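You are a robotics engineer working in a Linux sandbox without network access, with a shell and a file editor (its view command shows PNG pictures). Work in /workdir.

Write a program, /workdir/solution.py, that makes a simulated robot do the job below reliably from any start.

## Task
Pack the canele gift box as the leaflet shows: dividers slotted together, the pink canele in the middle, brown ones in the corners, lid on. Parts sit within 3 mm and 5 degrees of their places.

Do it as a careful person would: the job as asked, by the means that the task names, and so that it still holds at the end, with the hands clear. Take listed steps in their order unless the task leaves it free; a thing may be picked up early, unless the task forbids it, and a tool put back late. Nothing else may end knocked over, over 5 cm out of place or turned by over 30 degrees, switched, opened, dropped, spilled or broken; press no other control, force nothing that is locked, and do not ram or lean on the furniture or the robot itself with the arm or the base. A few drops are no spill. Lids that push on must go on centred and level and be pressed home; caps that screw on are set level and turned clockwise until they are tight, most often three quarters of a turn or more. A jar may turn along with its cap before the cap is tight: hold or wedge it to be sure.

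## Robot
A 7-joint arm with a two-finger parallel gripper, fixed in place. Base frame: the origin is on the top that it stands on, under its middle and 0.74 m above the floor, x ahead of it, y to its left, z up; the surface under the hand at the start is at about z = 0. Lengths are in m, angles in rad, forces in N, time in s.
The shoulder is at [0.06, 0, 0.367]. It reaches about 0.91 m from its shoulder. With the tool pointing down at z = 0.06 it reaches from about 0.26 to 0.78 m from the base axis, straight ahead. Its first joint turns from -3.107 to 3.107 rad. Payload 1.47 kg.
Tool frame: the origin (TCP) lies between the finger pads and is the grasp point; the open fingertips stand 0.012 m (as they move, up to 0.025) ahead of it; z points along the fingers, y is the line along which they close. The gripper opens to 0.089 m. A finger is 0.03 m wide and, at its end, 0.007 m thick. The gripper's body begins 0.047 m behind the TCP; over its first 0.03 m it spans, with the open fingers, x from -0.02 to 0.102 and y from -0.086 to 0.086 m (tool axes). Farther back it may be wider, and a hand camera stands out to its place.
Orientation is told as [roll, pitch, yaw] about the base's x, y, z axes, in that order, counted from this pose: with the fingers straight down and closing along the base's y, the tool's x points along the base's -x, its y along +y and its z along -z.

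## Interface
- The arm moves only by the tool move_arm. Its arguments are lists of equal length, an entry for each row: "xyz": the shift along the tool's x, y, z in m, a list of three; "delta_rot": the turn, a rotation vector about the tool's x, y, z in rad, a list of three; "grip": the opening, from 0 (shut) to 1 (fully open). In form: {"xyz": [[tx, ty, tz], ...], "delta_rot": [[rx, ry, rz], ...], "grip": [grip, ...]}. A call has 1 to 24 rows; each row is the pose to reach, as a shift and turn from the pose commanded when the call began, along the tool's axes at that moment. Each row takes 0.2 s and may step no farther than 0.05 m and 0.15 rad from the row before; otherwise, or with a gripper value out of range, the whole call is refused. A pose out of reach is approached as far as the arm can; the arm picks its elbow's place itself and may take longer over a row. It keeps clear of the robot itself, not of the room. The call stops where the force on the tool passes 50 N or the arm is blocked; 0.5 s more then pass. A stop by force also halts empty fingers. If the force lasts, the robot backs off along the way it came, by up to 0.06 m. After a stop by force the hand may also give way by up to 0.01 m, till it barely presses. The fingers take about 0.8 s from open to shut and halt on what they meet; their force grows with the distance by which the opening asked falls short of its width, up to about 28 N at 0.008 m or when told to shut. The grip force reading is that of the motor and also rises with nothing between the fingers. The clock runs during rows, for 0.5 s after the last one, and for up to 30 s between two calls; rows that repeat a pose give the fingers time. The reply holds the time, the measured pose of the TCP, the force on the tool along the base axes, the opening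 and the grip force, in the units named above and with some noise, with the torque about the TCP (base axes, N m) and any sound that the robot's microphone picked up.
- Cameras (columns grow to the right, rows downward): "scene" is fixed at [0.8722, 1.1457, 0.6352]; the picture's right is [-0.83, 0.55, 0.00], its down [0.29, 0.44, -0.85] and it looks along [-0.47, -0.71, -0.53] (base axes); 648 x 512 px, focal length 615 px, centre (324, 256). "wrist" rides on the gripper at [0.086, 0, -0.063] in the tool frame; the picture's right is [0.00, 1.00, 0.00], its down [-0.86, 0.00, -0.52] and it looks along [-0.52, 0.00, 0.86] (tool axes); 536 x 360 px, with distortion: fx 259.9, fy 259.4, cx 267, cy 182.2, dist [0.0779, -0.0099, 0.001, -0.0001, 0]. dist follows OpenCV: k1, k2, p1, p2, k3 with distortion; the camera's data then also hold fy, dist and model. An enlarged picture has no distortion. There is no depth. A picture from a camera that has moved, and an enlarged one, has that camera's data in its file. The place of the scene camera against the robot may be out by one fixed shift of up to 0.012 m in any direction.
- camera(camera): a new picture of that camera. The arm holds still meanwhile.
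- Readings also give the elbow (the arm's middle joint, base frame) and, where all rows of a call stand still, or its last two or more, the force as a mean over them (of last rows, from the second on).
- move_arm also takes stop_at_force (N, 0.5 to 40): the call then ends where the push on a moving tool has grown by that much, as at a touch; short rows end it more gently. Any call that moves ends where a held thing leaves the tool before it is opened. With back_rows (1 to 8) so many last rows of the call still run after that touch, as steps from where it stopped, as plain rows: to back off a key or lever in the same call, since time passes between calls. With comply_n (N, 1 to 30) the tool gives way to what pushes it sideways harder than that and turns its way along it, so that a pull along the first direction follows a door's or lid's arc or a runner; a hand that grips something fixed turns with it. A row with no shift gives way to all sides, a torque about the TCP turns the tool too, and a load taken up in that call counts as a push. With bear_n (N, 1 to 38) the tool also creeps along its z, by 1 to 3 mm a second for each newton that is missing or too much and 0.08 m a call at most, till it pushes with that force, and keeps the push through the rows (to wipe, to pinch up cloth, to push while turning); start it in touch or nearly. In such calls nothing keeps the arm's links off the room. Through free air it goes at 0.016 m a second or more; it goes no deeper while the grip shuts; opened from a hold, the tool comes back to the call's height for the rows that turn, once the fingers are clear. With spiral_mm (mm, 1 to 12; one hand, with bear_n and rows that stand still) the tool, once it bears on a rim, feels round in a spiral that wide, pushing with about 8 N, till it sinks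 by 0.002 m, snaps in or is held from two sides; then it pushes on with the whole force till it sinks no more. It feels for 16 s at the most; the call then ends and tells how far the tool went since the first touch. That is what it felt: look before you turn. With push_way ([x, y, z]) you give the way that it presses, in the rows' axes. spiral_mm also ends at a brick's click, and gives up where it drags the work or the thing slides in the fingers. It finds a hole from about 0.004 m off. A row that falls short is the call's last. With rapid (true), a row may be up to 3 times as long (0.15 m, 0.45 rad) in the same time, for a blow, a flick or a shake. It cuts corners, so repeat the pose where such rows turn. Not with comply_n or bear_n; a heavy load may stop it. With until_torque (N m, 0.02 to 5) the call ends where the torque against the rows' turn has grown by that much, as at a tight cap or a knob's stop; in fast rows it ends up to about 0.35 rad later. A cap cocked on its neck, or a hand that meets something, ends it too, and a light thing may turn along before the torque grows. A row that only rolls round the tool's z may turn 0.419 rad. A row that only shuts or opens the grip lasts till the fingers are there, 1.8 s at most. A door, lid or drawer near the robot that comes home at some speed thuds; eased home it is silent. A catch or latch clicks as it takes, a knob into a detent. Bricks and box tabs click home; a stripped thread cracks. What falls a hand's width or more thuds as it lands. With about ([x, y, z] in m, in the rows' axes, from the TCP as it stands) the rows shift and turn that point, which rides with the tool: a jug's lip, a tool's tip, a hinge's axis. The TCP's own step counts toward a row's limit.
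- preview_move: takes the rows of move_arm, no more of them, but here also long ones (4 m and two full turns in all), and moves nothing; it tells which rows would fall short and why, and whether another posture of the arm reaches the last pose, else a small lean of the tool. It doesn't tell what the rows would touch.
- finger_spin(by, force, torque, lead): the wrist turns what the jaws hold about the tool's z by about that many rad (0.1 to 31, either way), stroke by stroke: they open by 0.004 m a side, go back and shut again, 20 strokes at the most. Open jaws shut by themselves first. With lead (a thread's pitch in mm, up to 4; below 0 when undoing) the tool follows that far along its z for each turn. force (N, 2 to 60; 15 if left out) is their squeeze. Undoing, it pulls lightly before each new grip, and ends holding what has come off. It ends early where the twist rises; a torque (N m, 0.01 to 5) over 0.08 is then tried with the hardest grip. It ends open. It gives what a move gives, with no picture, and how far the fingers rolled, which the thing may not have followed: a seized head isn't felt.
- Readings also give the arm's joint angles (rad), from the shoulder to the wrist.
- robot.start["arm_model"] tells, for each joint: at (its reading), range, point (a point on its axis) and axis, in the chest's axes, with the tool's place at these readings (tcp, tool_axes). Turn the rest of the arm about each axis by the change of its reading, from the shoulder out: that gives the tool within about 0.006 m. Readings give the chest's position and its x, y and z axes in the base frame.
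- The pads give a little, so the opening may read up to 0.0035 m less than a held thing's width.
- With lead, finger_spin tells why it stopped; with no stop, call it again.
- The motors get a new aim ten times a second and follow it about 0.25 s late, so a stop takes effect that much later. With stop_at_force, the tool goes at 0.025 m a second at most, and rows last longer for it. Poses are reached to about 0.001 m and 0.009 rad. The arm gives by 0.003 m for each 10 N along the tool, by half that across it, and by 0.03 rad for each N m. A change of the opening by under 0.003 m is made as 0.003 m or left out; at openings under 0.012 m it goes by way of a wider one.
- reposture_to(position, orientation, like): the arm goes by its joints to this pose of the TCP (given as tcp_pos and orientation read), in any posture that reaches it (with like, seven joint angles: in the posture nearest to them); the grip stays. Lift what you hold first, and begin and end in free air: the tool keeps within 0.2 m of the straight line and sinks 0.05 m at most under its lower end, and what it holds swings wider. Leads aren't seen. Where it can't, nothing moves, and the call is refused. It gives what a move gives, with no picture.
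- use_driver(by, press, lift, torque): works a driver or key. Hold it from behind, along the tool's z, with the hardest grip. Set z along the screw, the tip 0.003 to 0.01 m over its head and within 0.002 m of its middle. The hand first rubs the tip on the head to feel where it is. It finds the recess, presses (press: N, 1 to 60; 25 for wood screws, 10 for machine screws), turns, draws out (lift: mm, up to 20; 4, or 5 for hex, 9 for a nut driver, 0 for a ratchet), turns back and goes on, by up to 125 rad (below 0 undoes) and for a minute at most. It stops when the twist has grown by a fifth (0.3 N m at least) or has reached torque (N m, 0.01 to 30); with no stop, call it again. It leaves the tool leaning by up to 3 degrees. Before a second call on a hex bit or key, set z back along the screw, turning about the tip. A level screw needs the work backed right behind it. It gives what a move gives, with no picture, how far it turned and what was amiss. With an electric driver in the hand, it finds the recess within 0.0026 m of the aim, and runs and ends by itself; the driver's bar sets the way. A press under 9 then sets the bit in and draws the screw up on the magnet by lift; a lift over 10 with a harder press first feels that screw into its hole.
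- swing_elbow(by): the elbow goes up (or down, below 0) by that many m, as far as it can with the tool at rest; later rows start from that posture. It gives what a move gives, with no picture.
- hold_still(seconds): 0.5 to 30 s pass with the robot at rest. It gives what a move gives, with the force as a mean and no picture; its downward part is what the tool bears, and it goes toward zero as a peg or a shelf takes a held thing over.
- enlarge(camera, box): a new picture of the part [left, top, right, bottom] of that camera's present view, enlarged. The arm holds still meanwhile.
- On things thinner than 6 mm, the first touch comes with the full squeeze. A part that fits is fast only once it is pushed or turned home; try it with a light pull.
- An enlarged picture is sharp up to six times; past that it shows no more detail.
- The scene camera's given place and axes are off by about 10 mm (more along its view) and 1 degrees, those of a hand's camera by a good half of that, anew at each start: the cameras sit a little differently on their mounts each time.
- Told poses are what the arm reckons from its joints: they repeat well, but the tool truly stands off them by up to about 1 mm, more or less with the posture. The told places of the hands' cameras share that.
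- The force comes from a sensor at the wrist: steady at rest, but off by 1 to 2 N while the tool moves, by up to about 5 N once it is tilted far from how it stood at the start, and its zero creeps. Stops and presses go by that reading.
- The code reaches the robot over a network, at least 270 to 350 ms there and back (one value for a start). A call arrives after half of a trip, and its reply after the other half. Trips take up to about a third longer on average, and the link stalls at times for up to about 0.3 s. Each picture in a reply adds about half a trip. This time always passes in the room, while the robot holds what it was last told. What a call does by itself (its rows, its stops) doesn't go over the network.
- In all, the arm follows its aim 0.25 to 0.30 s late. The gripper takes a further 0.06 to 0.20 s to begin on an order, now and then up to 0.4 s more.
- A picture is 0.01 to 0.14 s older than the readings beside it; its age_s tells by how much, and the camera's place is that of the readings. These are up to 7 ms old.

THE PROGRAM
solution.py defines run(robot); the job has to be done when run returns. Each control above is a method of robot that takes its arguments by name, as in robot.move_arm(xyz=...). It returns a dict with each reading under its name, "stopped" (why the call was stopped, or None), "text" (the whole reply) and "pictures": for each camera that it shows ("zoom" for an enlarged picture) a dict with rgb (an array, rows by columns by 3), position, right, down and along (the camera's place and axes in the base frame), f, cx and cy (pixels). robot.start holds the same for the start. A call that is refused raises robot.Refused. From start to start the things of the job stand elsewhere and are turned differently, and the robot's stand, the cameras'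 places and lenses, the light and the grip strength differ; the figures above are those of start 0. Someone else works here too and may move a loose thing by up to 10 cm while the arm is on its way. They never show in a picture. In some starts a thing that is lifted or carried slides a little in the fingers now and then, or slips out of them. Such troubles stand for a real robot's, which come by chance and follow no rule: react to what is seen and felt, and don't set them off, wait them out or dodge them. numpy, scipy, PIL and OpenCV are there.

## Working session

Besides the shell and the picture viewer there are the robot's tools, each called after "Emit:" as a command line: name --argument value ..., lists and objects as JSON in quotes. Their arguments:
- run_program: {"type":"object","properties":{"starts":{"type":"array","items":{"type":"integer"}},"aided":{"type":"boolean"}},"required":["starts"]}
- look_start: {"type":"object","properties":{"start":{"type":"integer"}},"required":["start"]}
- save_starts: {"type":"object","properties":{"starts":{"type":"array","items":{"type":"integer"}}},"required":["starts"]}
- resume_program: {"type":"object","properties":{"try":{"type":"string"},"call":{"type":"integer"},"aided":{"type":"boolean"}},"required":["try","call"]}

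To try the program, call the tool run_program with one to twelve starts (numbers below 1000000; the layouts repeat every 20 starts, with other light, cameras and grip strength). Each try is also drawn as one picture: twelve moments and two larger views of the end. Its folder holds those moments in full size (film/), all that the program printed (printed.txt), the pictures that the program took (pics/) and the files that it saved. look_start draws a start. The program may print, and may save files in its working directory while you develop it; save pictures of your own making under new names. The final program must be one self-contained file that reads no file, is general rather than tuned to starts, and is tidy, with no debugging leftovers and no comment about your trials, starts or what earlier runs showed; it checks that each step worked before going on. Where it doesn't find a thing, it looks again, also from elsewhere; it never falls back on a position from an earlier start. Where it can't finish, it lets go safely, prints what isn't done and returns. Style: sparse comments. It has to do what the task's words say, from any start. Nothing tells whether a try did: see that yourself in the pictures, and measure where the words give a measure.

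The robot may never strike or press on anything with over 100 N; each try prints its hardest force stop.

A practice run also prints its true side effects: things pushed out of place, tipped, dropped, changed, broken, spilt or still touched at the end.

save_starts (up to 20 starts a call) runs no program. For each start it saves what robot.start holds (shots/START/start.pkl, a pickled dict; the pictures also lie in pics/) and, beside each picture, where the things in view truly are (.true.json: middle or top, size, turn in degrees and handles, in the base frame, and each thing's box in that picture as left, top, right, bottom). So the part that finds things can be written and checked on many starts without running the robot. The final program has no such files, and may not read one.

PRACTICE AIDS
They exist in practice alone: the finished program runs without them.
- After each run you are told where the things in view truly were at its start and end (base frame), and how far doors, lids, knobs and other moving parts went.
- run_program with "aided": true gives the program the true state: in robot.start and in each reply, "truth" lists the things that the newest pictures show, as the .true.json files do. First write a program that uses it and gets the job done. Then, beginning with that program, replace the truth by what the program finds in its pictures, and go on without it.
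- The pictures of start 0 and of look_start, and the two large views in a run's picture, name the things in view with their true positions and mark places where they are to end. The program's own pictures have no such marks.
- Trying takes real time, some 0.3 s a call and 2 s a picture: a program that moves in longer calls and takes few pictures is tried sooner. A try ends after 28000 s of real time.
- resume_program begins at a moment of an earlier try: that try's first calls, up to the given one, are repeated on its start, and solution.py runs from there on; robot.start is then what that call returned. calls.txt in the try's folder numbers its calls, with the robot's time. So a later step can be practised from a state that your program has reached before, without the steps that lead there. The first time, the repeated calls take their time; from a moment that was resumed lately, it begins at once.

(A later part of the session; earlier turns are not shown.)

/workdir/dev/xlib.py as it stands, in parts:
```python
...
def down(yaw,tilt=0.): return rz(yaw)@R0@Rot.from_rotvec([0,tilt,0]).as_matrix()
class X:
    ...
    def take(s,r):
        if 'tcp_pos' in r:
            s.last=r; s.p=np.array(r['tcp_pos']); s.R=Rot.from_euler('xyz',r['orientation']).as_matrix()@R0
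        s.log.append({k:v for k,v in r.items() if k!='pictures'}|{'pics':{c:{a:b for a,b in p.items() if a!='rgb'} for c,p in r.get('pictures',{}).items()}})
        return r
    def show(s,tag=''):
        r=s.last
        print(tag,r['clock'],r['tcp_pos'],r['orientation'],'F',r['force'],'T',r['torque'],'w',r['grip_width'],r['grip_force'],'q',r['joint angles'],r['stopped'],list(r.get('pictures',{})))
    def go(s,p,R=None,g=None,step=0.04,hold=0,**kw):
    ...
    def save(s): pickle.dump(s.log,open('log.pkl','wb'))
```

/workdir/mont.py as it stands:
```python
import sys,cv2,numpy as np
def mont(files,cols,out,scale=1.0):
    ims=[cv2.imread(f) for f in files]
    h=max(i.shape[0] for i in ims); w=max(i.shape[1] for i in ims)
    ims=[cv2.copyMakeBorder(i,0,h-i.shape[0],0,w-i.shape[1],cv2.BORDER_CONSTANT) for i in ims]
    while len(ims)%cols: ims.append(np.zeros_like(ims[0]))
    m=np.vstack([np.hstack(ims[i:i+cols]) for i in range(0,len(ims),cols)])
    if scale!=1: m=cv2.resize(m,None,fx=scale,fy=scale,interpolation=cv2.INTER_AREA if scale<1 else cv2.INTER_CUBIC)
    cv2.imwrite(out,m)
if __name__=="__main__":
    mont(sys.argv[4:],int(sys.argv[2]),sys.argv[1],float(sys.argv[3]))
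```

```bash
cd /workdir && head -c 2500 runs/006_start1/printed.txt; ls runs/006_start1 runs/006_start1/pics; python3 mont.py m1.png 3 1.15 $(ls runs/006_start1/pics/*.png | tail -n 8)
```

```text
[{'name': 'paulownia box', 'centre': [0.405, 0.373, 0.016], 'size': [0.186, 0.186, 0.032], 'yaw': 83.0, 'tilt': 0, 'foot_top_z': [0.0, 0.032]}, {'name': 'box divider', 'centre': [0.414, 0.524, 0.023], 'size': [0.161, 0.003, 0.026], 'yaw': -174.0, 'tilt': 0, 'foot_top_z': [0.01, 0.036]}]
a 2.0 [0.4059, 0.3732, 0.3201] [0.0, 0.002, 0.0] F [0.0, 0.0, 0.2] T [0.0, -0.01, 0.0] w 0.0888 0.1 q [0.857, 0.136, -0.035, 1.895, 0.007, 1.112, -2.325] None []
clock: 2.0
tcp_pos: [0.4059, 0.3732, 0.3201]
orientation: [0.0, 0.002, 0.0]
force: [0.0, 0.0, 0.2]
torque: [0.0, -0.01, 0.0]
grip_width: 0.0888
grip_force: 0.1
joint angles: [0.857, 0.136, -0.035, 1.895, 0.007, 1.112, -2.325]
elbow: [0.1221, 0.0682, 0.6499]
joints allow a turn about the tool's z of: [5.411, -0.698]
chest position: [-0.0, 0.0, 0.3671]
chest axes: [[1.0, 0.0, 0.0], [0.0, 1.0, 0.0], [0.0, 0.0, 1.0]]
dict_keys(['stopped', 'text', 'clock', 'tcp_pos', 'orientation', 'force', 'torque', 'grip_width', 'grip_force', 'joint angles', 'elbow', "joints allow a turn about the tool's z of", 'chest position', 'chest axes', 'truth', 'pictures'])
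b 4.5 [0.4045, 0.3725, 0.2998] [-0.002, 0.0, -0.998] F [-0.2, 0.0, 0.1] T [0.0, -0.02, 0.0] w 0.0888 0.1 q [0.89, 0.15, -0.07, 1.937, 0.012, 1.054, -1.328] None []
b 7.2 [0.4048, 0.3731, 0.3004] [0.002, 0.005, -2.002] F [-0.2, 0.1, 0.0] T [-0.01, -0.03, 0.0] w 0.0888 0.0 q [0.929, 0.148, -0.108, 1.943, 0.017, 1.047, -0.328] None []
b 10.0 [0.4047, 0.3732, 0.2996] [0.002, 0.004, 3.141] F [-0.3, 0.2, -0.1] T [-0.03, -0.05, 0.0] w 0.0888 0.0 q [0.974, 0.152, -0.155, 1.939, 0.023, 1.051, 0.81] None []
c 11.8 [0.3753, 0.3727, 0.1505] [-0.002, -0.005, 3.142] F [-0.4, 0.2, 0.0] T [-0.03, -0.07, -0.02] w 0.0888 0.0 q [1.056, 0.342, -0.19, 2.166, 0.113, 0.644, 0.785] None []
taken dict_keys(['stopped', 'text', 'taken', 'truth', 'pictures'])
2.04 times; it has an f, cx and cy of its own {'position': array([0.4612, 0.3726, 0.2126]), 'right': array([ 0.0023, -1.    , -0.0027]), 'down': array([-0.8536, -0.0033,  0.5209]), 'along': array([-0.5209,  0.0012, -0.8536]), 'f': 529.9, 'cx': 266.0, 'cy': 361.1, 'age_s': 0.036, 'rgb': (357, 536, 3)}
1.02 times; it has an f, cx and cy of its own {'position': array([0.4612, 0.3726, 0.2126]), 'right': array([ 0.0023, -1.    , -0.0028]), 'down': array([-0.8537, -0.0033,  0.5208]), 'along': array([-0.5208,  0.0013, -0.8537]), 'f': 266.0, 'cx': 266.9, 'cy': 181.0, 'age_s': 0.054, 'rgb': (357, 536, 3)}
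2.32 times; it has an f, cx and cy of its own {'posruns/006_start1:
calls.txt
film
film.png
log.pkl
pics
printed.txt
solution.py

runs/006_start1/pics:
000_scene.json
000_scene.png
000_wrist.json
000_wrist.png
007_wrist.json
007_wrist.png
009_zoom.json
009_zoom.png
010_zoom.json
010_zoom.png
011_zoom.json
011_zoom.png
013_zoom.json
013_zoom.png
016_zoom.json
016_zoom.png
018_zoom.json
018_zoom.png
024_wrist.json
024_wrist.png
```

View /workdir/m1.png

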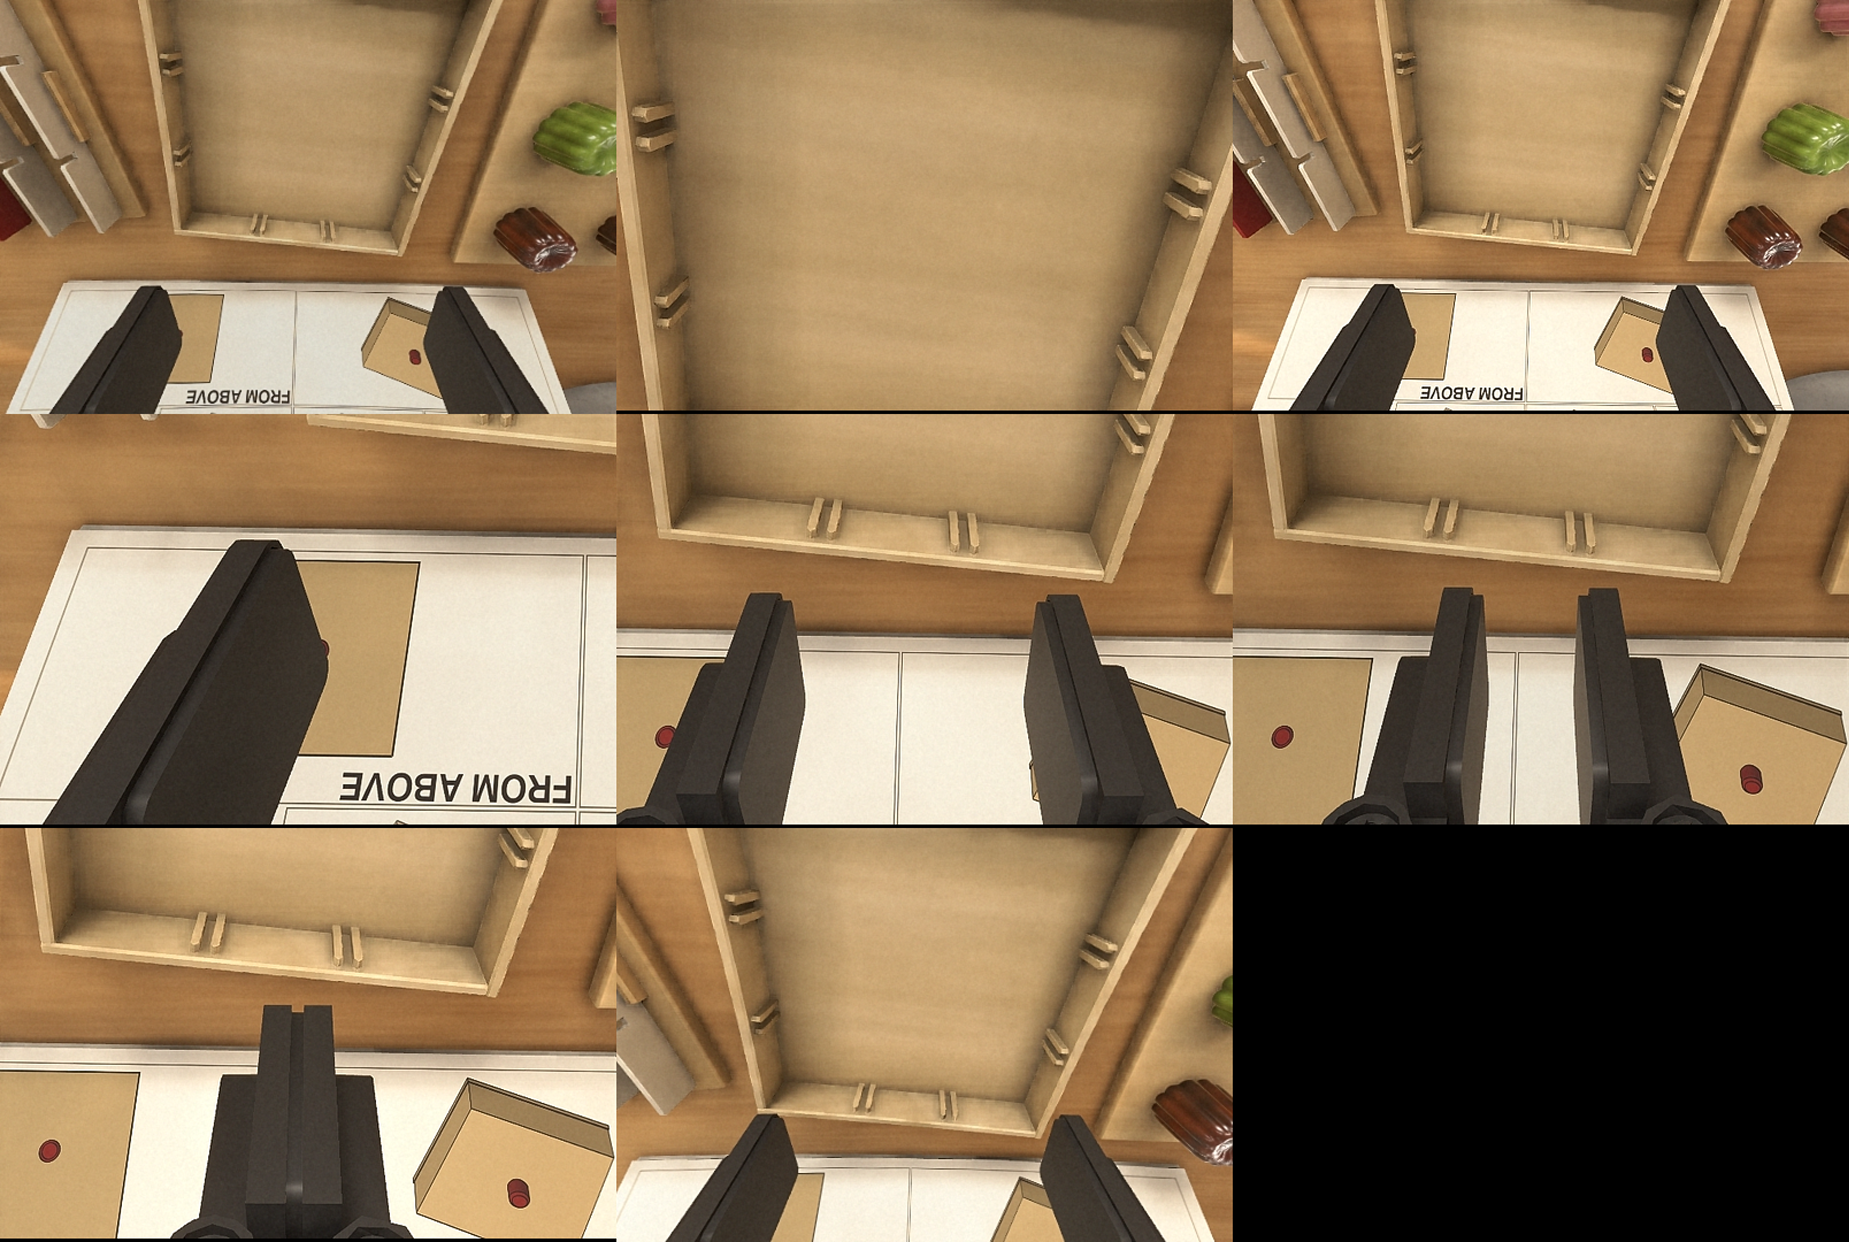

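```bash
cd /workdir && cat > dev/e2.py <<'EOF'
def run(robot):
    x=X(robot)
    T={t['name']:t for t in robot.start['truth']}
    b=np.array(T['paulownia box']['centre']); 
    x.go([b[0],b[1],0.32])
    for y in (-1.5,-np.pi):
        x.go([b[0],b[1],0.30],down(y))
    x.go([b[0],b[1],0.10],down(-np.pi)); x.show('c')
    p0=x.p.copy(); R_=x.R.copy()
    cum=np.zeros(6)
    def st(d,n=1,hold=0):
        d=np.array(d,float); cum[:]+=d
        t=list(np.arange(1,n+1)/n)+[1]*hold
        x.take(robot.move_arm(xyz=[(d[:3]*k).tolist() for k in t],delta_rot=[(d[3:]*k).tolist() for k in t],grip=[1.0]*len(t)))
        m=np.r_[R_.T@(x.p-p0),Rot.from_matrix(R_.T@x.R).as_rotvec()]
        print(np.round(cum*1000,1),'err',np.round((m-cum)*1000,1),x.last['joint angles'])
    np.set_printoptions(suppress=True,linewidth=200)
    for i in range(3): st([0,0,0,0,0,0],3)
    for i in range(8): st([0,0.0003,0,0,0,0])
    for i in range(8): st([0,-0.0003,0,0,0,0])
    for i in range(6): st([0.0005,0,0,0,0,0])
    for i in range(6): st([-0.0005,0,0,0,0,0])
    for i in range(6): st([0,0,0,0,0,0.002])
    for i in range(6): st([0,0,0,0,0,-0.002])
    for i in range(6): st([0,0,0.005,0,0,0])
    for i in range(6): st([0,0,-0.005,0,0,0])
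    for i in range(3):
        st([0,0,0.03,0,0,0],6); st([0,0,-0.03,0,0,0],6)
    for i in range(3):
        st([0,0,0.03,0,0,0],6,6); st([0,0,-0.03,0,0,0],6,6)
    x.save()
EOF
cat dev/xlib.py dev/e2.py > solution.py
```

```text
(no output)
```

Emit:
run_program --starts '[1]' --aided true

```text
start 1: the program ran to its end; ended at 112 s after 71 calls; force stops 0; side effects: none; picture: runs/007_start1/film.png
truly, at the start (base frame, m): paulownia box middle [0.405, 0.373, 0.016], turned 83.0 degrees; box divider middle [0.414, 0.524, 0.023], turned -174.0 degrees; box divider middle [0.41, 0.557, 0.023], turned -174.0 degrees; box divider middle [0.407, 0.591, 0.023], turned -174.0 degrees; box divider middle [0.403, 0.625, 0.023], turned -174.0 degrees; plain canele middle [0.33, 0.045, 0.029], turned 21.0 degrees; plain canele middle [0.325, 0.13, 0.029], turned 107.0 degrees; plain canele middle [0.325, 0.205, 0.029], turned 124.0 degrees; plain canele middle [0.4, 0.055, 0.029], turned 141.0 degrees; matcha canele middle [0.4, 0.13, 0.029], turned 158.0 degrees; matcha canele middle [0.4, 0.205, 0.029], turned 175.0 degrees; matcha canele middle [0.475, 0.055, 0.029], turned -168.0 degrees; matcha canele middle [0.475, 0.13, 0.029], turned -151.0 degrees; berry canele middle [0.475, 0.205, 0.029], turned -134.0 degrees; wooden box lid middle [0.396, 0.768, 0.036], turned 178.0 degrees; canele box leaflet middle [0.158, 0.382, 0.133], turned 89.0 degrees
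truly, at the end (base frame, m): paulownia box middle [0.405, 0.373, 0.016], turned 83.0 degrees; box divider middle [0.414, 0.524, 0.023], turned -174.0 degrees; box divider middle [0.41, 0.557, 0.023], turned -174.0 degrees; box divider middle [0.407, 0.591, 0.023], turned -174.0 degrees; box divider middle [0.403, 0.625, 0.023], turned -174.0 degrees; plain canele middle [0.33, 0.045, 0.029], turned 21.0 degrees; plain canele middle [0.325, 0.13, 0.029], turned 107.0 degrees; plain canele middle [0.325, 0.205, 0.029], turned 124.0 degrees; plain canele middle [0.4, 0.055, 0.029], turned 141.0 degrees; matcha canele middle [0.4, 0.13, 0.029], turned 158.0 degrees; matcha canele middle [0.4, 0.205, 0.029], turned 175.0 degrees; matcha canele middle [0.475, 0.055, 0.029], turned -168.0 degrees; matcha canele middle [0.475, 0.13, 0.029], turned -151.0 degrees; berry canele middle [0.475, 0.205, 0.029], turned -134.0 degrees; wooden box lid middle [0.396, 0.768, 0.036], turned 178.0 degrees; divider board middle [0.408, 0.574, 0.01], turned 96.0 degrees
[ 0.1 -0.1  0.3  1.   0.   0. ] [0.99, 0.534, -0.161, 2.084, 0.157, 0.534, 0.714]
[ 0.  0. 15.  0.  0.  0.] err [ 0.3 -0.1  0.1  1.   0.   0. ] [0.986, 0.548, -0.157, 2.08, 0.159, 0.524, 0.71]
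[ 0.  0. 20.  0.  0.  0.] err [ 0.1 -0.   0.1  1.   0.   0. ] [0.984, 0.56, -0.155, 2.08, 0.162, 0.513, 0.709]
[ 0.  0. 25.  0.  0.  0.] err [ 0.1 -0.3  0.5  1.   0.   0. ] [0.981, 0.572, -0.152, 2.079, 0.166, 0.501, 0.707]
[ 0.  0. 30.  0.  0.  0.] err [ 0.2  0.  -0.3  1.   0.   0. ] [0.979, 0.585, -0.148, 2.075, 0.168, 0.494, 0.705]
[ 0.  0. 25.  0.  0.  0.] err [-0.1  0.4  0.5  1.   0.   0. ] [0.981, 0.572, -0.15, 2.079, 0.164, 0.501, 0.707]
[ 0.  0. 20.  0.  0.  0.] err [-0.3  0.5  0.3  1.   0.   0. ] [0.983, 0.559, -0.154, 2.08, 0.161, 0.513, 0.71]
[ 0.  0. 15.  0.  0.  0.] err [-0.2  0.3  0.3  1.   0.   0. ] [0.984, 0.546, -0.157, 2.084, 0.157, 0.522, 0.712]
[ 0.  0. 10.  0.  0.  0.] err [-0.3  0.3  0.1  1.   0.   0. ] [0.986, 0.534, -0.159, 2.086, 0.154, 0.534, 0.716]
[0. 0. 5. 0. 0. 0.] err [-0.4  0.4  0.3  1.   0.   0. ] [0.988, 0.522, -0.162, 2.087, 0.15, 0.545, 0.717]
[ 0.  0. -0.  0.  0.  0.] err [ 0.1 -0.1  0.2  1.   0.   0. ] [0.99, 0.51, -0.164, 2.086, 0.147, 0.555, 0.721]
[ 0.  0. 30.  0.  0.  0.] err [-0.3 -0.5  0.4  1.   0.   0. ] [0.998, 0.588, -0.168, 2.073, 0.19, 0.494, 0.689]
[0. 0. 0. 0. 0. 0.] err [-0.3 -0.3  0.1  1.   0.   0. ] [1.012, 0.511, -0.185, 2.086, 0.166, 0.557, 0.707]
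[ 0.  0. 30.  0.  0.  0.] err [-0.1 -0.4  0.1  1.   0.   0. ] [0.995, 0.586, -0.164, 2.075, 0.185, 0.494, 0.693]
[0. 0. 0. 0. 0. 0.] err [-0.2  0.2  0.2  1.   0.   0. ] [1.009, 0.51, -0.182, 2.087, 0.162, 0.557, 0.709]
[ 0.  0. 30.  0.  0.  0.] err [0.2 0.  0.4 1.  0.  0. ] [0.99, 0.586, -0.159, 2.075, 0.182, 0.494, 0.695]
[0. 0. 0. 0. 0. 0.] err [-0.   0.6 -0.3  1.   0.   0. ] [1.004, 0.51, -0.178, 2.089, 0.159, 0.557, 0.712]
[ 0.  0. 30.  0.  0.  0.] err [-0.3 -0.1  0.1  1.   0.   0. ] [0.988, 0.585, -0.155, 2.075, 0.176, 0.494, 0.7]
[0. 0. 0. 0. 0. 0.] err [-0.3  0.3  0.5  1.   0.   0. ] [1.0, 0.511, -0.173, 2.087, 0.155, 0.555, 0.714]
[ 0.  0. 30.  0.  0.  0.] err [ 0.2 -0.1  0.5  1.   0.   0. ] [0.983, 0.586, -0.152, 2.075, 0.173, 0.492, 0.702]
[0. 0. 0. 0. 0. 0.] err [ 0.1 -0.2 -0.1  1.   0.   0. ] [0.995, 0.51, -0.169, 2.087, 0.152, 0.557, 0.717]
[ 0.  0. 30.  0.  0.  0.] err [ 0.2 -0.4  0.1  1.   0.   0. ] [0.981, 0.586, -0.148, 2.073, 0.169, 0.492, 0.705]
[0. 0. 0. 0. 0. 0.] err [-0.5  0.2 -0.1  1.   0.   0. ] [0.991, 0.51, -0.166, 2.087, 0.148, 0.555, 0.721]
```

```bash
cd /workdir && cut -c1-170 $(ls -d runs/* | tail -1)/printed.txt | sed 's/  */ /g'
```

```text
c 10.8 [0.4054, 0.373, 0.1003] [0.002, 0.002, -3.14] F [-0.1, 0.0, 0.3] T [0.0, -0.01, 0.01] w 0.0888 0.0 q [0.995, 0.511, -0.169, 2.086, 0.15, 0.557, 0.717] None []
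[0. 0. 0. 0. 0. 0.] err [-0.4 0.2 -0.2 0. 0. 0. ] [0.995, 0.51, -0.169, 2.087, 0.15, 0.557, 0.717]
[0. 0. 0. 0. 0. 0.] err [-0.4 0.2 -0.2 0. 0. 0. ] [0.995, 0.51, -0.169, 2.087, 0.15, 0.557, 0.717]
[0. 0. 0. 0. 0. 0.] err [-0.4 0.2 -0.2 0. 0. 0. ] [0.995, 0.51, -0.169, 2.087, 0.15, 0.557, 0.717]
[0. 0.3 0. 0. 0. 0. ] err [-0.4 -0.1 -0.2 0. 0. 0. ] [0.995, 0.51, -0.169, 2.087, 0.15, 0.557, 0.717]
[0. 0.6 0. 0. 0. 0. ] err [-0.4 -0.4 -0.2 0. 0. 0. ] [0.995, 0.51, -0.169, 2.087, 0.15, 0.557, 0.717]
[0. 0.9 0. 0. 0. 0. ] err [ 0.5 0. -0.1 0. 0. 0. ] [0.993, 0.51, -0.169, 2.087, 0.152, 0.555, 0.716]
[0. 1.2 0. 0. 0. 0. ] err [ 0.4 -0.4 -0.2 0. 0. 0. ] [0.993, 0.51, -0.169, 2.087, 0.152, 0.555, 0.716]
[0. 1.5 0. 0. 0. 0. ] err [-0.5 0.2 0.1 0. 0. 0. ] [0.995, 0.506, -0.169, 2.093, 0.152, 0.553, 0.716]
[0. 1.8 0. 0. 0. 0. ] err [-0.4 -0.2 0. 0. 0. 0. ] [0.995, 0.506, -0.169, 2.093, 0.15, 0.553, 0.716]
[0. 2.1 0. 0. 0. 0. ] err [-0.4 -0.5 0. 0. 0. 0. ] [0.995, 0.506, -0.169, 2.093, 0.15, 0.553, 0.716]
[0. 2.4 0. 0. 0. 0. ] err [0.4 0. 0.1 0. 0. 0. ] [0.991, 0.506, -0.169, 2.093, 0.152, 0.553, 0.714]
[0. 2.1 0. 0. 0. 0. ] err [0.3 0.3 0.1 0. 0. 0. ] [0.993, 0.506, -0.169, 2.093, 0.152, 0.553, 0.714]
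[0. 1.8 0. 0. 0. 0. ] err [-0.4 -0.4 0.1 0. 0. 0. ] [0.995, 0.506, -0.169, 2.093, 0.15, 0.553, 0.716]
[0. 1.5 0. 0. 0. 0. ] err [-0.3 -0. 0.1 0. 0. 0. ] [0.995, 0.506, -0.169, 2.093, 0.15, 0.553, 0.716]
[0. 1.2 0. 0. 0. 0. ] err [ 0.3 -0.3 0.2 0. 0. 0. ] [0.993, 0.51, -0.169, 2.087, 0.152, 0.555, 0.716]
[0. 0.9 0. 0. 0. 0. ] err [0.2 0.1 0.4 0. 0. 0. ] [0.993, 0.51, -0.169, 2.089, 0.152, 0.555, 0.716]
[0. 0.6 0. 0. 0. 0. ] err [0.2 0.4 0.3 0. 0. 0. ] [0.993, 0.51, -0.169, 2.089, 0.152, 0.555, 0.716]
[0. 0.3 0. 0. 0. 0. ] err [-0.4 -0.1 0.3 0. 0. 0. ] [0.995, 0.51, -0.169, 2.087, 0.15, 0.555, 0.717]
[0. 0. 0. 0. 0. 0.] err [-0.4 0.3 0.3 0. 0. 0. ] [0.995, 0.51, -0.169, 2.087, 0.15, 0.555, 0.717]
[0.5 0. 0. 0. 0. 0. ] err [ 0. -0.6 0.1 0. 0. 0. ] [0.995, 0.511, -0.168, 2.084, 0.15, 0.557, 0.717]
[1. 0. 0. 0. 0. 0.] err [0.2 0.4 0.5 0. 0. 0. ] [0.993, 0.511, -0.169, 2.084, 0.152, 0.557, 0.716]
[1.5 0. 0. 0. 0. 0. ] err [-0.4 0.3 0.5 0. 0. 0. ] [0.993, 0.511, -0.169, 2.084, 0.152, 0.557, 0.716]
[2. 0. 0. 0. 0. 0.] err [-0.3 -0.4 0.2 0. 0. 0. ] [0.991, 0.515, -0.168, 2.08, 0.152, 0.559, 0.716]
[2.5 0. 0. 0. 0. 0. ] err [-0.1 0.4 0.3 0. 0. 0. ] [0.99, 0.515, -0.168, 2.08, 0.152, 0.559, 0.712]
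[3. 0. 0. 0. 0. 0.] err [ 0.3 -0.4 0.2 0. 0. 0. ] [0.99, 0.517, -0.168, 2.075, 0.152, 0.56, 0.714]
[2.5 0. 0. 0. 0. 0. ] err [-0.2 0.3 0.3 0. 0. 0. ] [0.99, 0.515, -0.168, 2.08, 0.152, 0.559, 0.714]
[2. 0. 0. 0. 0. 0.] err [-0.3 -0.4 0.5 0. 0. 0. ] [0.991, 0.515, -0.168, 2.08, 0.152, 0.559, 0.716]
[1.5 0. 0. 0. 0. 0. ] err [ 0.3 -0.3 0.5 0. 0. 0. ] [0.991, 0.515, -0.168, 2.08, 0.152, 0.559, 0.716]
[1. 0. 0. 0. 0. 0.] err [-0. 0.3 0.5 0. 0. 0. ] [0.993, 0.513, -0.168, 2.084, 0.15, 0.557, 0.716]
[0.5 0. 0. 0. 0. 0. ] err [-0.1 -0.7 0.5 0. 0. 0. ] [0.995, 0.513, -0.168, 2.084, 0.15, 0.557, 0.717]
[0. 0. 0. 0. 0. 0.] err [ 0.5 -0.6 0.5 0. 0. 0. ] [0.993, 0.513, -0.168, 2.084, 0.15, 0.557, 0.717]
[0. 0. 0. 0. 0. 2.] err [ 0.5 -0.6 0.5 0. 0. -2. ] [0.993, 0.513, -0.168, 2.084, 0.15, 0.557, 0.717]
[0. 0. 0. 0. 0. 4.] err [ 0.5 -0.6 0.5 0. 0. -4. ] [0.993, 0.513, -0.168, 2.084, 0.15, 0.557, 0.717]
[0. 0. 0. 0. 0. 6.] err [ 0.6 -0.6 0.5 0. 0. -6. ] [0.993, 0.513, -0.168, 2.084, 0.15, 0.557, 0.717]
[0. 0. 0. 0. 0. 8.] err [ 0.5 -0.6 0.5 0. 0. -8. ] [0.993, 0.513, -0.168, 2.084, 0.15, 0.557, 0.717]
[ 0. 0. 0. 0. 0. 10.] err [-0.2 0.4 0.6 -0. -0. -0.8] [0.997, 0.511, -0.169, 2.087, 0.152, 0.555, 0.726]
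[ 0. 0. 0. 0. 0. 12.] err [-0.2 0.3 0.5 -0. -0. -2.8] [0.997, 0.511, -0.169, 2.087, 0.152, 0.555, 0.724]
[ 0. 0. 0. 0. 0. 10.] err [-0.2 0.3 0.5 -0. -0. -0.8] [0.997, 0.511, -0.169, 2.087, 0.152, 0.555, 0.724]
[0. 0. 0. 0. 0. 8.] err [-0.2 0.3 0.5 -0. -0. 1.2] [0.997, 0.511, -0.169, 2.087, 0.152, 0.555, 0.724]
[0. 0. 0. 0. 0. 6.] err [-0.2 0.2 0.6 1. 0. -6. ] [0.995, 0.51, -0.168, 2.087, 0.15, 0.555, 0.717]
[0. 0. 0. 0. 0. 4.] err [-0.2 0.3 0.6 1. 0. -4. ] [0.995, 0.51, -0.168, 2.087, 0.15, 0.555, 0.717]
[0. 0. 0. 0. 0. 2.] err [-0.2 0.3 0.6 1. 0. -2. ] [0.995, 0.51, -0.168, 2.087, 0.15, 0.555, 0.717]
[0. 0. 0. 0. 0. 0.] err [-0.2 0.3 0.6 1. 0. 0. ] [0.995, 0.51, -0.168, 2.087, 0.15, 0.555, 0.717]
[0. 0. 5. 0. 0. 0.] err [-0. -0.2 -0.2 1. 0. 0. ] [0.991, 0.522, -0.164, 2.086, 0.154, 0.546, 0.716]
[ 0. 0. 10. 0. 0. 0.] err [ 0.1 -0.1 0.3 1. 0. 0. ] [0.99, 0.534, -0.161, 2.084, 0.157, 0.534, 0.714]
[ 0. 0. 15. 0. 0. 0.] err [ 0.3 -0.1 0.1 1. 0. 0. ] [0.986, 0.548, -0.157, 2.08, 0.159, 0.524, 0.71]
[ 0. 0. 20. 0. 0. 0.] err [ 0.1 -0. 0.1 1. 0. 0. ] [0.984, 0.56, -0.155, 2.08, 0.162, 0.513, 0.709]
[ 0. 0. 25. 0. 0. 0.] err [ 0.1 -0.3 0.5 1. 0. 0. ] [0.981, 0.572, -0.152, 2.079, 0.166, 0.501, 0.707]
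[ 0. 0. 30. 0. 0. 0.] err [ 0.2 0. -0.3 1. 0. 0. ] [0.979, 0.585, -0.148, 2.075, 0.168, 0.494, 0.705]
[ 0. 0. 25. 0. 0. 0.] err [-0.1 0.4 0.5 1. 0. 0. ] [0.981, 0.572, -0.15, 2.079, 0.164, 0.501, 0.707]
[ 0. 0. 20. 0. 0. 0.] err [-0.3 0.5 0.3 1. 0. 0. ] [0.983, 0.559, -0.154, 2.08, 0.161, 0.513, 0.71]
[ 0. 0. 15. 0. 0. 0.] err [-0.2 0.3 0.3 1. 0. 0. ] [0.984, 0.546, -0.157, 2.084, 0.157, 0.522, 0.712]
[ 0. 0. 10. 0. 0. 0.] err [-0.3 0.3 0.1 1. 0. 0. ] [0.986, 0.534, -0.159, 2.086, 0.154, 0.534, 0.716]
[0. 0. 5. 0. 0. 0.] err [-0.4 0.4 0.3 1. 0. 0. ] [0.988, 0.522, -0.162, 2.087, 0.15, 0.545, 0.717]
[ 0. 0. -0. 0. 0. 0.] err [ 0.1 -0.1 0.2 1. 0. 0. ] [0.99, 0.51, -0.164, 2.086, 0.147, 0.555, 0.721]
[ 0. 0. 30. 0. 0. 0.] err [-0.3 -0.5 0.4 1. 0. 0. ] [0.998, 0.588, -0.168, 2.073, 0.19, 0.494, 0.689]
[0. 0. 0. 0. 0. 0.] err [-0.3 -0.3 0.1 1. 0. 0. ] [1.012, 0.511, -0.185, 2.086, 0.166, 0.557, 0.707]
[ 0. 0. 30. 0. 0. 0.] err [-0.1 -0.4 0.1 1. 0. 0. ] [0.995, 0.586, -0.164, 2.075, 0.185, 0.494, 0.693]
[0. 0. 0. 0. 0. 0.] err [-0.2 0.2 0.2 1. 0. 0. ] [1.009, 0.51, -0.182, 2.087, 0.162, 0.557, 0.709]
[ 0. 0. 30. 0. 0. 0.] err [0.2 0. 0.4 1. 0. 0. ] [0.99, 0.586, -0.159, 2.075, 0.182, 0.494, 0.695]
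[0. 0. 0. 0. 0. 0.] err [-0. 0.6 -0.3 1. 0. 0. ] [1.004, 0.51, -0.178, 2.089, 0.159, 0.557, 0.712]
[ 0. 0. 30. 0. 0. 0.] err [-0.3 -0.1 0.1 1. 0. 0. ] [0.988, 0.585, -0.155, 2.075, 0.176, 0.494, 0.7]
[0. 0. 0. 0. 0. 0.] err [-0.3 0.3 0.5 1. 0. 0. ] [1.0, 0.511, -0.173, 2.087, 0.155, 0.555, 0.714]
[ 0. 0. 30. 0. 0. 0.] err [ 0.2 -0.1 0.5 1. 0. 0. ] [0.983, 0.586, -0.152, 2.075, 0.173, 0.492, 0.702]
[0. 0. 0. 0. 0. 0.] err [ 0.1 -0.2 -0.1 1. 0. 0. ] [0.995, 0.51, -0.169, 2.087, 0.152, 0.557, 0.717]
[ 0. 0. 30. 0. 0. 0.] err [ 0.2 -0.4 0.1 1. 0. 0. ] [0.981, 0.586, -0.148, 2.073, 0.169, 0.492, 0.705]
[0. 0. 0. 0. 0. 0.] err [-0.5 0.2 -0.1 1. 0. 0. ] [0.991, 0.51, -0.166, 2.087, 0.148, 0.555, 0.721]
```

```bash
cd /workdir && cat > dev/a1.py <<'EOF'
import pickle,numpy as np,sys
from scipy.spatial.transform import Rotation as Rot
np.set_printoptions(suppress=True,linewidth=200,precision=4)
L=pickle.load(open('runs/007_start1/log.pkl','rb'))
m=L[0]['arm_model']
def fk(q):
    p=np.array(m['tcp']);R=np.array(m['tool_axes']).T
    for i in range(6,-1,-1):
        r=Rot.from_rotvec(np.array(m['axis'][i])/np.linalg.norm(m['axis'][i])*(q[i]-m['at'][i])).as_matrix()
        p=r@(p-m['point'][i])+m['point'][i];R=r@R
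    return p+[0,0,0.367],R
R0=np.diag([-1.,1,-1])
for r in L[1:22]+L[34:48]:
    p,R=fk(r['joint angles'])
    print(np.array(r['tcp_pos']),p,r['orientation'],Rot.from_matrix(R@R0).as_euler('xyz'))
q=np.array([r['joint angles'] for r in L])
print(np.unique(q[:,0])[:30], np.unique(q[:,3]))
EOF
python3 dev/a1.py
```

```text
[0.4056 0.373  0.3201] [0.4054 0.3734 0.321 ] [0.0, 0.002, 0.0] [0.0015 0.0007 0.0005]
[0.4047 0.3732 0.2999] [0.4043 0.3732 0.3   ] [-0.002, 0.0, -1.496] [-0.0019 -0.0007 -1.4946]
[0.4045 0.3729 0.3   ] [0.404  0.3731 0.2999] [0.0, 0.004, 3.133] [0.0005 0.0026 3.1333]
[0.4054 0.373  0.1003] [0.4055 0.3726 0.1   ] [0.002, 0.002, -3.14] [ 0.0032  0.0016 -3.1391]
[0.405  0.3728 0.1005] [0.4053 0.3725 0.1001] [0.002, 0.002, -3.14] [ 0.0031  0.0015 -3.1392]
[0.405  0.3728 0.1005] [0.4053 0.3725 0.1001] [0.002, 0.002, -3.14] [ 0.0031  0.0015 -3.1392]
[0.405  0.3728 0.1005] [0.4053 0.3725 0.1001] [0.002, 0.002, -3.14] [ 0.0031  0.0015 -3.1392]
[0.405  0.3728 0.1005] [0.4053 0.3725 0.1001] [0.002, 0.002, -3.14] [ 0.0031  0.0015 -3.1392]
[0.405  0.3728 0.1005] [0.4053 0.3725 0.1001] [0.002, 0.002, -3.14] [ 0.0031  0.0015 -3.1392]
[0.4059 0.3721 0.1004] [0.4064 0.3722 0.1003] [0.002, 0.002, -3.14] [0.001  0.0023 3.1413]
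[0.4058 0.3722 0.1005] [0.4064 0.3722 0.1003] [0.002, 0.002, -3.14] [0.001  0.0023 3.1413]
[0.4049 0.3713 0.1002] [0.4047 0.3718 0.1005] [0.002, 0.002, -3.14] [ 0.0008  0.002  -3.1404]
[0.405  0.3714 0.1003] [0.4048 0.3717 0.1005] [0.002, 0.002, -3.14] [ 0.0016  0.0027 -3.1387]
[0.405  0.3714 0.1003] [0.4048 0.3717 0.1005] [0.002, 0.002, -3.14] [ 0.0016  0.0027 -3.1387]
[0.4058 0.3706 0.1002] [0.4062 0.3704 0.1005] [0.002, 0.002, -3.14] [0.0008 0.002  3.1408]
[0.4057 0.3706 0.1002] [0.4055 0.3711 0.1005] [0.002, 0.002, -3.14] [ 0.0008  0.002  -3.1404]
[0.405  0.3716 0.1002] [0.4048 0.3717 0.1005] [0.002, 0.002, -3.14] [ 0.0016  0.0027 -3.1387]
[0.4051 0.3715 0.1002] [0.4048 0.3717 0.1005] [0.002, 0.002, -3.14] [ 0.0016  0.0027 -3.1387]
[0.4057 0.3721 0.1001] [0.4064 0.3722 0.1003] [0.002, 0.002, -3.14] [0.001  0.0023 3.1413]
[0.4056 0.372  0.0999] [0.4057 0.3714 0.0997] [0.002, 0.002, -3.14] [0.0025 0.001  3.1411]
[0.4056 0.372  0.1   ] [0.4057 0.3714 0.0997] [0.002, 0.002, -3.14] [0.0025 0.001  3.1411]
[0.4058 0.3737 0.0998] [0.4054 0.3733 0.0996] [0.002, 0.002, -3.14] [ 0.0031  0.0014 -3.1381]
[0.4059 0.3736 0.0998] [0.4061 0.3726 0.0996] [0.002, 0.002, -3.14] [ 0.0031  0.0014 -3.1401]
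[0.4059 0.3736 0.0998] [0.4061 0.3726 0.0996] [0.002, 0.002, -3.14] [ 0.0031  0.0014 -3.1401]
[0.4059 0.3736 0.0998] [0.4061 0.3726 0.0996] [0.002, 0.002, -3.14] [ 0.0031  0.0014 -3.1401]
[0.406  0.3736 0.0998] [0.4061 0.3726 0.0996] [0.002, 0.002, -3.14] [ 0.0031  0.0014 -3.1401]
[0.4059 0.3736 0.0998] [0.4061 0.3726 0.0996] [0.002, 0.002, -3.14] [ 0.0031  0.0014 -3.1401]
[0.4052 0.3726 0.0997] [0.4047 0.3734 0.0998] [0.002, 0.002, 3.134] [0.0018 0.0018 3.1353]
[0.4052 0.3727 0.0998] [0.4047 0.3734 0.0998] [0.002, 0.002, 3.134] [0.0018 0.0018 3.1373]
[0.4052 0.3727 0.0998] [0.4047 0.3734 0.0998] [0.002, 0.002, 3.134] [0.0018 0.0018 3.1373]
[0.4052 0.3727 0.0998] [0.4047 0.3734 0.0998] [0.002, 0.002, 3.134] [0.0018 0.0018 3.1373]
[0.4052 0.3728 0.0997] [0.4053 0.3732 0.1003] [0.001, 0.002, -3.14] [ 0.0015  0.0026 -3.1383]
[0.4052 0.3727 0.0997] [0.4053 0.3732 0.1003] [0.001, 0.002, -3.14] [ 0.0015  0.0026 -3.1383]
[0.4052 0.3727 0.0997] [0.4053 0.3732 0.1003] [0.001, 0.002, -3.14] [ 0.0015  0.0026 -3.1383]
[0.4052 0.3727 0.0997] [0.4053 0.3732 0.1003] [0.001, 0.002, -3.14] [ 0.0015  0.0026 -3.1383]
[0.857 0.908 0.974 0.979 0.981 0.983 0.984 0.986 0.988 0.99  0.991 0.993 0.995 0.997 0.998 1.    1.004 1.009 1.012 1.014] [1.897 1.936 1.941 2.073 2.075 2.079 2.08  2.084 2.086 2.087 2.089 2.093 2.52 ]
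```

```bash
cd /workdir && cat > dev/xlib.py <<'EOF'
import numpy as np, json, pickle
from scipy.spatial.transform import Rotation as Rot
np.set_printoptions(suppress=True,linewidth=200,precision=4)
R0=np.diag([-1.,1.,-1.])
def rz(a): return Rot.from_rotvec([0,0,a]).as_matrix()
def down(yaw,tilt=0.): return rz(yaw)@R0@Rot.from_rotvec([0,tilt,0]).as_matrix()
class X:
    def __init__(s,robot):
        s.r=robot; s.log=[]; s.take(robot.start); s.g=min(1.0,robot.start['grip_width']/0.0888); s.cp=s.p.copy(); s.cR=s.R.copy()
    def take(s,r):
        if 'tcp_pos' in r:
            s.last=r; s.p=np.array(r['tcp_pos']); s.R=Rot.from_euler('xyz',r['orientation']).as_matrix()@R0
        s.log.append({k:v for k,v in r.items() if k!='pictures'}|{'pics':{c:{a:b for a,b in p.items() if a!='rgb'} for c,p in r.get('pictures',{}).items()}})
        return r
    def show(s,tag=''):
        r=s.last
        extra=[l for l in r['text'].split('\n') if l.split(':')[0] not in ('clock','tcp_pos','orientation','force','torque','grip_width','grip_force','joint angles','elbow','chest position','chest axes',"joints allow a turn about the tool's z of")]
        print(tag,r['clock'],r['tcp_pos'],r['orientation'],'F',r['force'],'w',r['grip_width'],r['grip_force'],r['stopped'],extra or '')
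    def go(s,p,R=None,g=None,step=0.04,hold=0,**kw):
        R=s.cR if R is None else R
        if g is not None: s.g=g
        p=np.array(p,float)
        d=s.cR.T@(p-s.cp); w=Rot.from_matrix(s.cR.T@R).as_rotvec()
        n=int(max(1,np.ceil(np.linalg.norm(d)/step),np.ceil(np.linalg.norm(w)/0.14)))
        if n>24:
            s.go(s.cp+(p-s.cp)/2,s.cR@Rot.from_rotvec(w/2).as_matrix(),step=step); return s.go(p,R,step=step,hold=hold,**kw)
        t=list(np.arange(1,n+1)/n)+[1]*min(hold,24-n)
        r=s.take(s.r.move_arm(xyz=[(d*k).tolist() for k in t],delta_rot=[(w*k).tolist() for k in t],grip=[s.g]*len(t),**kw))
        k=1.0 if r['stopped'] or np.linalg.norm(s.p-p)>0.003 else 0.25
        s.cp=p+k*(s.p-p); s.cR=R@Rot.from_rotvec(k*Rot.from_matrix(R.T@s.R).as_rotvec()).as_matrix()
        return r
    def grip(s,g,n=1):
        s.g=g
        return s.take(s.r.move_arm(xyz=[[0,0,0]]*n,delta_rot=[[0,0,0]]*n,grip=[g]*n))
    def pic(s,c='wrist'): return s.take(s.r.camera(camera=c))
    def zoom(s,box,c='wrist'): return s.take(s.r.enlarge(camera=c,box=[int(v) for v in box]))
    def save(s): pickle.dump(s.log,open('log.pkl','wb'))
    def zoomat(s,P,half,c='wrist'):
        if c=='wrist':
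            v=s.R.T@(np.array(P)-s.p)-[0.086,0,-0.063]
            a=np.array([v[1],-0.8555*v[0]-0.518*v[2],-0.518*v[0]+0.8555*v[2]]); f,cx,cy,W,H=260,267,182,536,360
        else:
            q=s.r.start['pictures']['scene']; a=np.array([q['right'],q['down'],q['along']])@(np.array(P)-q['position']); f,cx,cy,W,H=q['f'],q['cx'],q['cy'],648,512
        u,v=cx+f*a[0]/a[2],cy+f*a[1]/a[2]; h=f*half/a[2]
        return s.zoom([max(0,u-h*W/H),max(0,v-h),min(W,u+h*W/H),min(H,v+h)],c)
EOF
cat > dev/e3.py <<'EOF'
def run(robot):
    x=X(robot)
    tr=robot.start['truth']
    T={t['name']:t for t in tr}
    b=np.array(T['paulownia box']['centre']); by=np.radians(T['paulownia box']['yaw']-90)
    x.go([b[0],b[1],0.32])
    x.go([b[0],b[1],0.25],down(by-0.8))
    for k,(dy,z,off) in enumerate([(-np.pi/2,0.17,0.0),(-np.pi*0.75,0.20,0.02),(-np.pi,0.17,0.0),(-np.pi,0.10,0.0),(-np.pi*1.25,0.22,0.02),(-np.pi*1.5,0.17,0.0)]):
        R=down(by+dy)
        x.go(np.r_[b[:2],z]+R[:,0]*off,R); x.show('v')
        x.pic(); x.zoom([100,0,436,224]); 
        x.zoomat(np.r_[b[:2],0.03]-R[:,0]*0.08,0.04)
        if k in (0,2): x.zoomat(x.p+[0,0,0.08],0.16,'scene')
    R=down(by-np.pi)
    x.go(np.r_[b[:2],0.10],R)
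    Rb=rz(by)
    for P in ([0.08,0.0275,0.025],[0.0275,0.08,0.025],[-0.08,0.0275,0.025],[-0.084,0.084,0.03]):
        x.zoomat(np.r_[b[:2],0]+Rb@P,0.015)
    x.go(np.r_[b[:2]+[0.1,0],0.10],R); x.pic()
    x.zoomat(np.r_[b[:2],0]+Rb@[0.085,0.085,0.015],0.025)
    x.zoomat(np.r_[b[:2],0]+Rb@[0.08,0.0275,0.025],0.02)
    d=[t for t in tr if t['name']=='box divider']
    c=np.mean([t['centre'] for t in d],0); dy=np.radians(d[0]['yaw']+180)
    for yaw,z,off in ((-np.pi,0.15,0),(-np.pi,0.09,0),(-np.pi/2,0.12,0.03),(-np.pi*1.5,0.12,0.03)):
        R=down(dy+yaw)
        if yaw==-np.pi*1.5: x.go(np.r_[c[:2],0.12],down(dy-np.pi))
        x.go(np.r_[c[:2],z]+R[:,0]*off,R); x.pic(); x.zoomat(c,0.075)
    c=np.array(T['berry canele']['centre'])
    R=down(-np.pi)
    x.go(np.r_[x.cp[:2],0.14],R)
    for z,off in ((0.14,-0.04),(0.09,0.0),(0.075,0.06)):
        x.go(np.r_[c[:2],z]+R[:,0]*off,R); x.pic(); x.zoomat(c,0.03)
    x.go([b[0]+0.05,b[1],0.14],R)
    for g in (1,0.8,0.6,0.4,0.2,0.0):
        x.grip(g); x.zoom([100,136,436,360])
    x.grip(1.0)
    x.save()
EOF
cat dev/xlib.py dev/e3.py > solution.py
```

```text
(no output)
```

Emit:
run_program --starts '[1]' --aided true

```text
start 1: the program ran to its end; ended at 90 s after 74 calls; force stops 0; side effects: none; picture: runs/008_start1/film.png
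truly, at the start (base frame, m): paulownia box middle [0.405, 0.373, 0.016], turned 83.0 degrees; box divider middle [0.414, 0.524, 0.023], turned -174.0 degrees; box divider middle [0.41, 0.557, 0.023], turned -174.0 degrees; box divider middle [0.407, 0.591, 0.023], turned -174.0 degrees; box divider middle [0.403, 0.625, 0.023], turned -174.0 degrees; plain canele middle [0.33, 0.045, 0.029], turned 21.0 degrees; plain canele middle [0.325, 0.13, 0.029], turned 107.0 degrees; plain canele middle [0.325, 0.205, 0.029], turned 124.0 degrees; plain canele middle [0.4, 0.055, 0.029], turned 141.0 degrees; matcha canele middle [0.4, 0.13, 0.029], turned 158.0 degrees; matcha canele middle [0.4, 0.205, 0.029], turned 175.0 degrees; matcha canele middle [0.475, 0.055, 0.029], turned -168.0 degrees; matcha canele middle [0.475, 0.13, 0.029], turned -151.0 degrees; berry canele middle [0.475, 0.205, 0.029], turned -134.0 degrees; wooden box lid middle [0.396, 0.768, 0.036], turned 178.0 degrees; canele box leaflet middle [0.158, 0.382, 0.133], turned 89.0 degrees
truly, at the end (base frame, m): paulownia box middle [0.405, 0.373, 0.016], turned 83.0 degrees; box divider middle [0.414, 0.524, 0.023], turned -174.0 degrees; box divider middle [0.41, 0.557, 0.023], turned -174.0 degrees; box divider middle [0.407, 0.591, 0.023], turned -174.0 degrees; box divider middle [0.403, 0.625, 0.023], turned -174.0 degrees; plain canele middle [0.33, 0.045, 0.029], turned 21.0 degrees; plain canele middle [0.325, 0.13, 0.029], turned 107.0 degrees; plain canele middle [0.325, 0.205, 0.029], turned 124.0 degrees; plain canele middle [0.4, 0.055, 0.029], turned 141.0 degrees; matcha canele middle [0.4, 0.13, 0.029], turned 158.0 degrees; matcha canele middle [0.4, 0.205, 0.029], turned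 175.0 degrees; matcha canele middle [0.475, 0.055, 0.029], turned -168.0 degrees; matcha canele middle [0.475, 0.13, 0.029], turned -151.0 degrees; berry canele middle [0.475, 0.205, 0.029], turned -134.0 degrees; wooden box lid middle [0.396, 0.768, 0.036], turned 178.0 degrees; divider board middle [0.408, 0.574, 0.01], turned 96.0 degrees
v 6.8 [0.4049, 0.373, 0.1708] [-0.003, 0.0, -1.696] F [-0.3, -0.2, 0.0] w 0.0888 0.0 None 
v 11.5 [0.4207, 0.3858, 0.1995] [0.0, 0.0, -2.478] F [-0.3, -0.1, -0.1] w 0.0888 0.1 None 
v 15.5 [0.4053, 0.373, 0.1705] [-0.002, -0.002, 3.018] F [-0.1, 0.1, 0.2] w 0.0888 0.1 None 
v 19.4 [0.4058, 0.3725, 0.1001] [0.0, -0.002, 3.02] F [0.1, -0.2, 0.1] w 0.0888 0.1 None 
v 23.4 [0.4167, 0.3579, 0.2201] [0.001, 0.0, 2.235] F [-0.4, 0.1, -0.4] w 0.0888 0.0 None 
v 27.5 [0.4051, 0.3729, 0.1695] [0.002, 0.0, 1.449] F [0.0, 0.0, 0.0] w 0.0888 0.0 None
```

```bash
cd /workdir && d=$(ls -d runs/* | tail -1); ls $d/pics | grep png | tr '\n' ' '; f=($(ls $d/pics/*.png)); python3 mont.py m1.png 4 0.85 ${f[@]:2:12}; python3 mont.py m2.png 3 1.15 ${f[@]:22:9}
```

```text
000_scene.png 000_wrist.png 005_wrist.png 006_zoom.png 007_zoom.png 008_zoom.png 010_wrist.png 012_zoom.png 013_zoom.png 015_wrist.png 016_zoom.png 017_zoom.png 019_zoom.png 021_wrist.png 022_zoom.png 023_zoom.png 026_wrist.png 027_zoom.png 028_zoom.png 030_wrist.png 031_zoom.png 033_zoom.png 035_zoom.png 036_zoom.png 038_zoom.png 039_zoom.png 041_wrist.png 042_zoom.png 043_zoom.png 046_wrist.png 047_zoom.png 050_wrist.png 051_zoom.png 054_wrist.png 055_zoom.png 059_wrist.png 060_zoom.png 064_wrist.png 065_zoom.png 067_wrist.png 068_zoom.png 071_wrist.png 072_zoom.png 075_zoom.png 078_zoom.png 080_zoom.png 082_zoom.png 085_zoom.png 087_zoom.png 
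```

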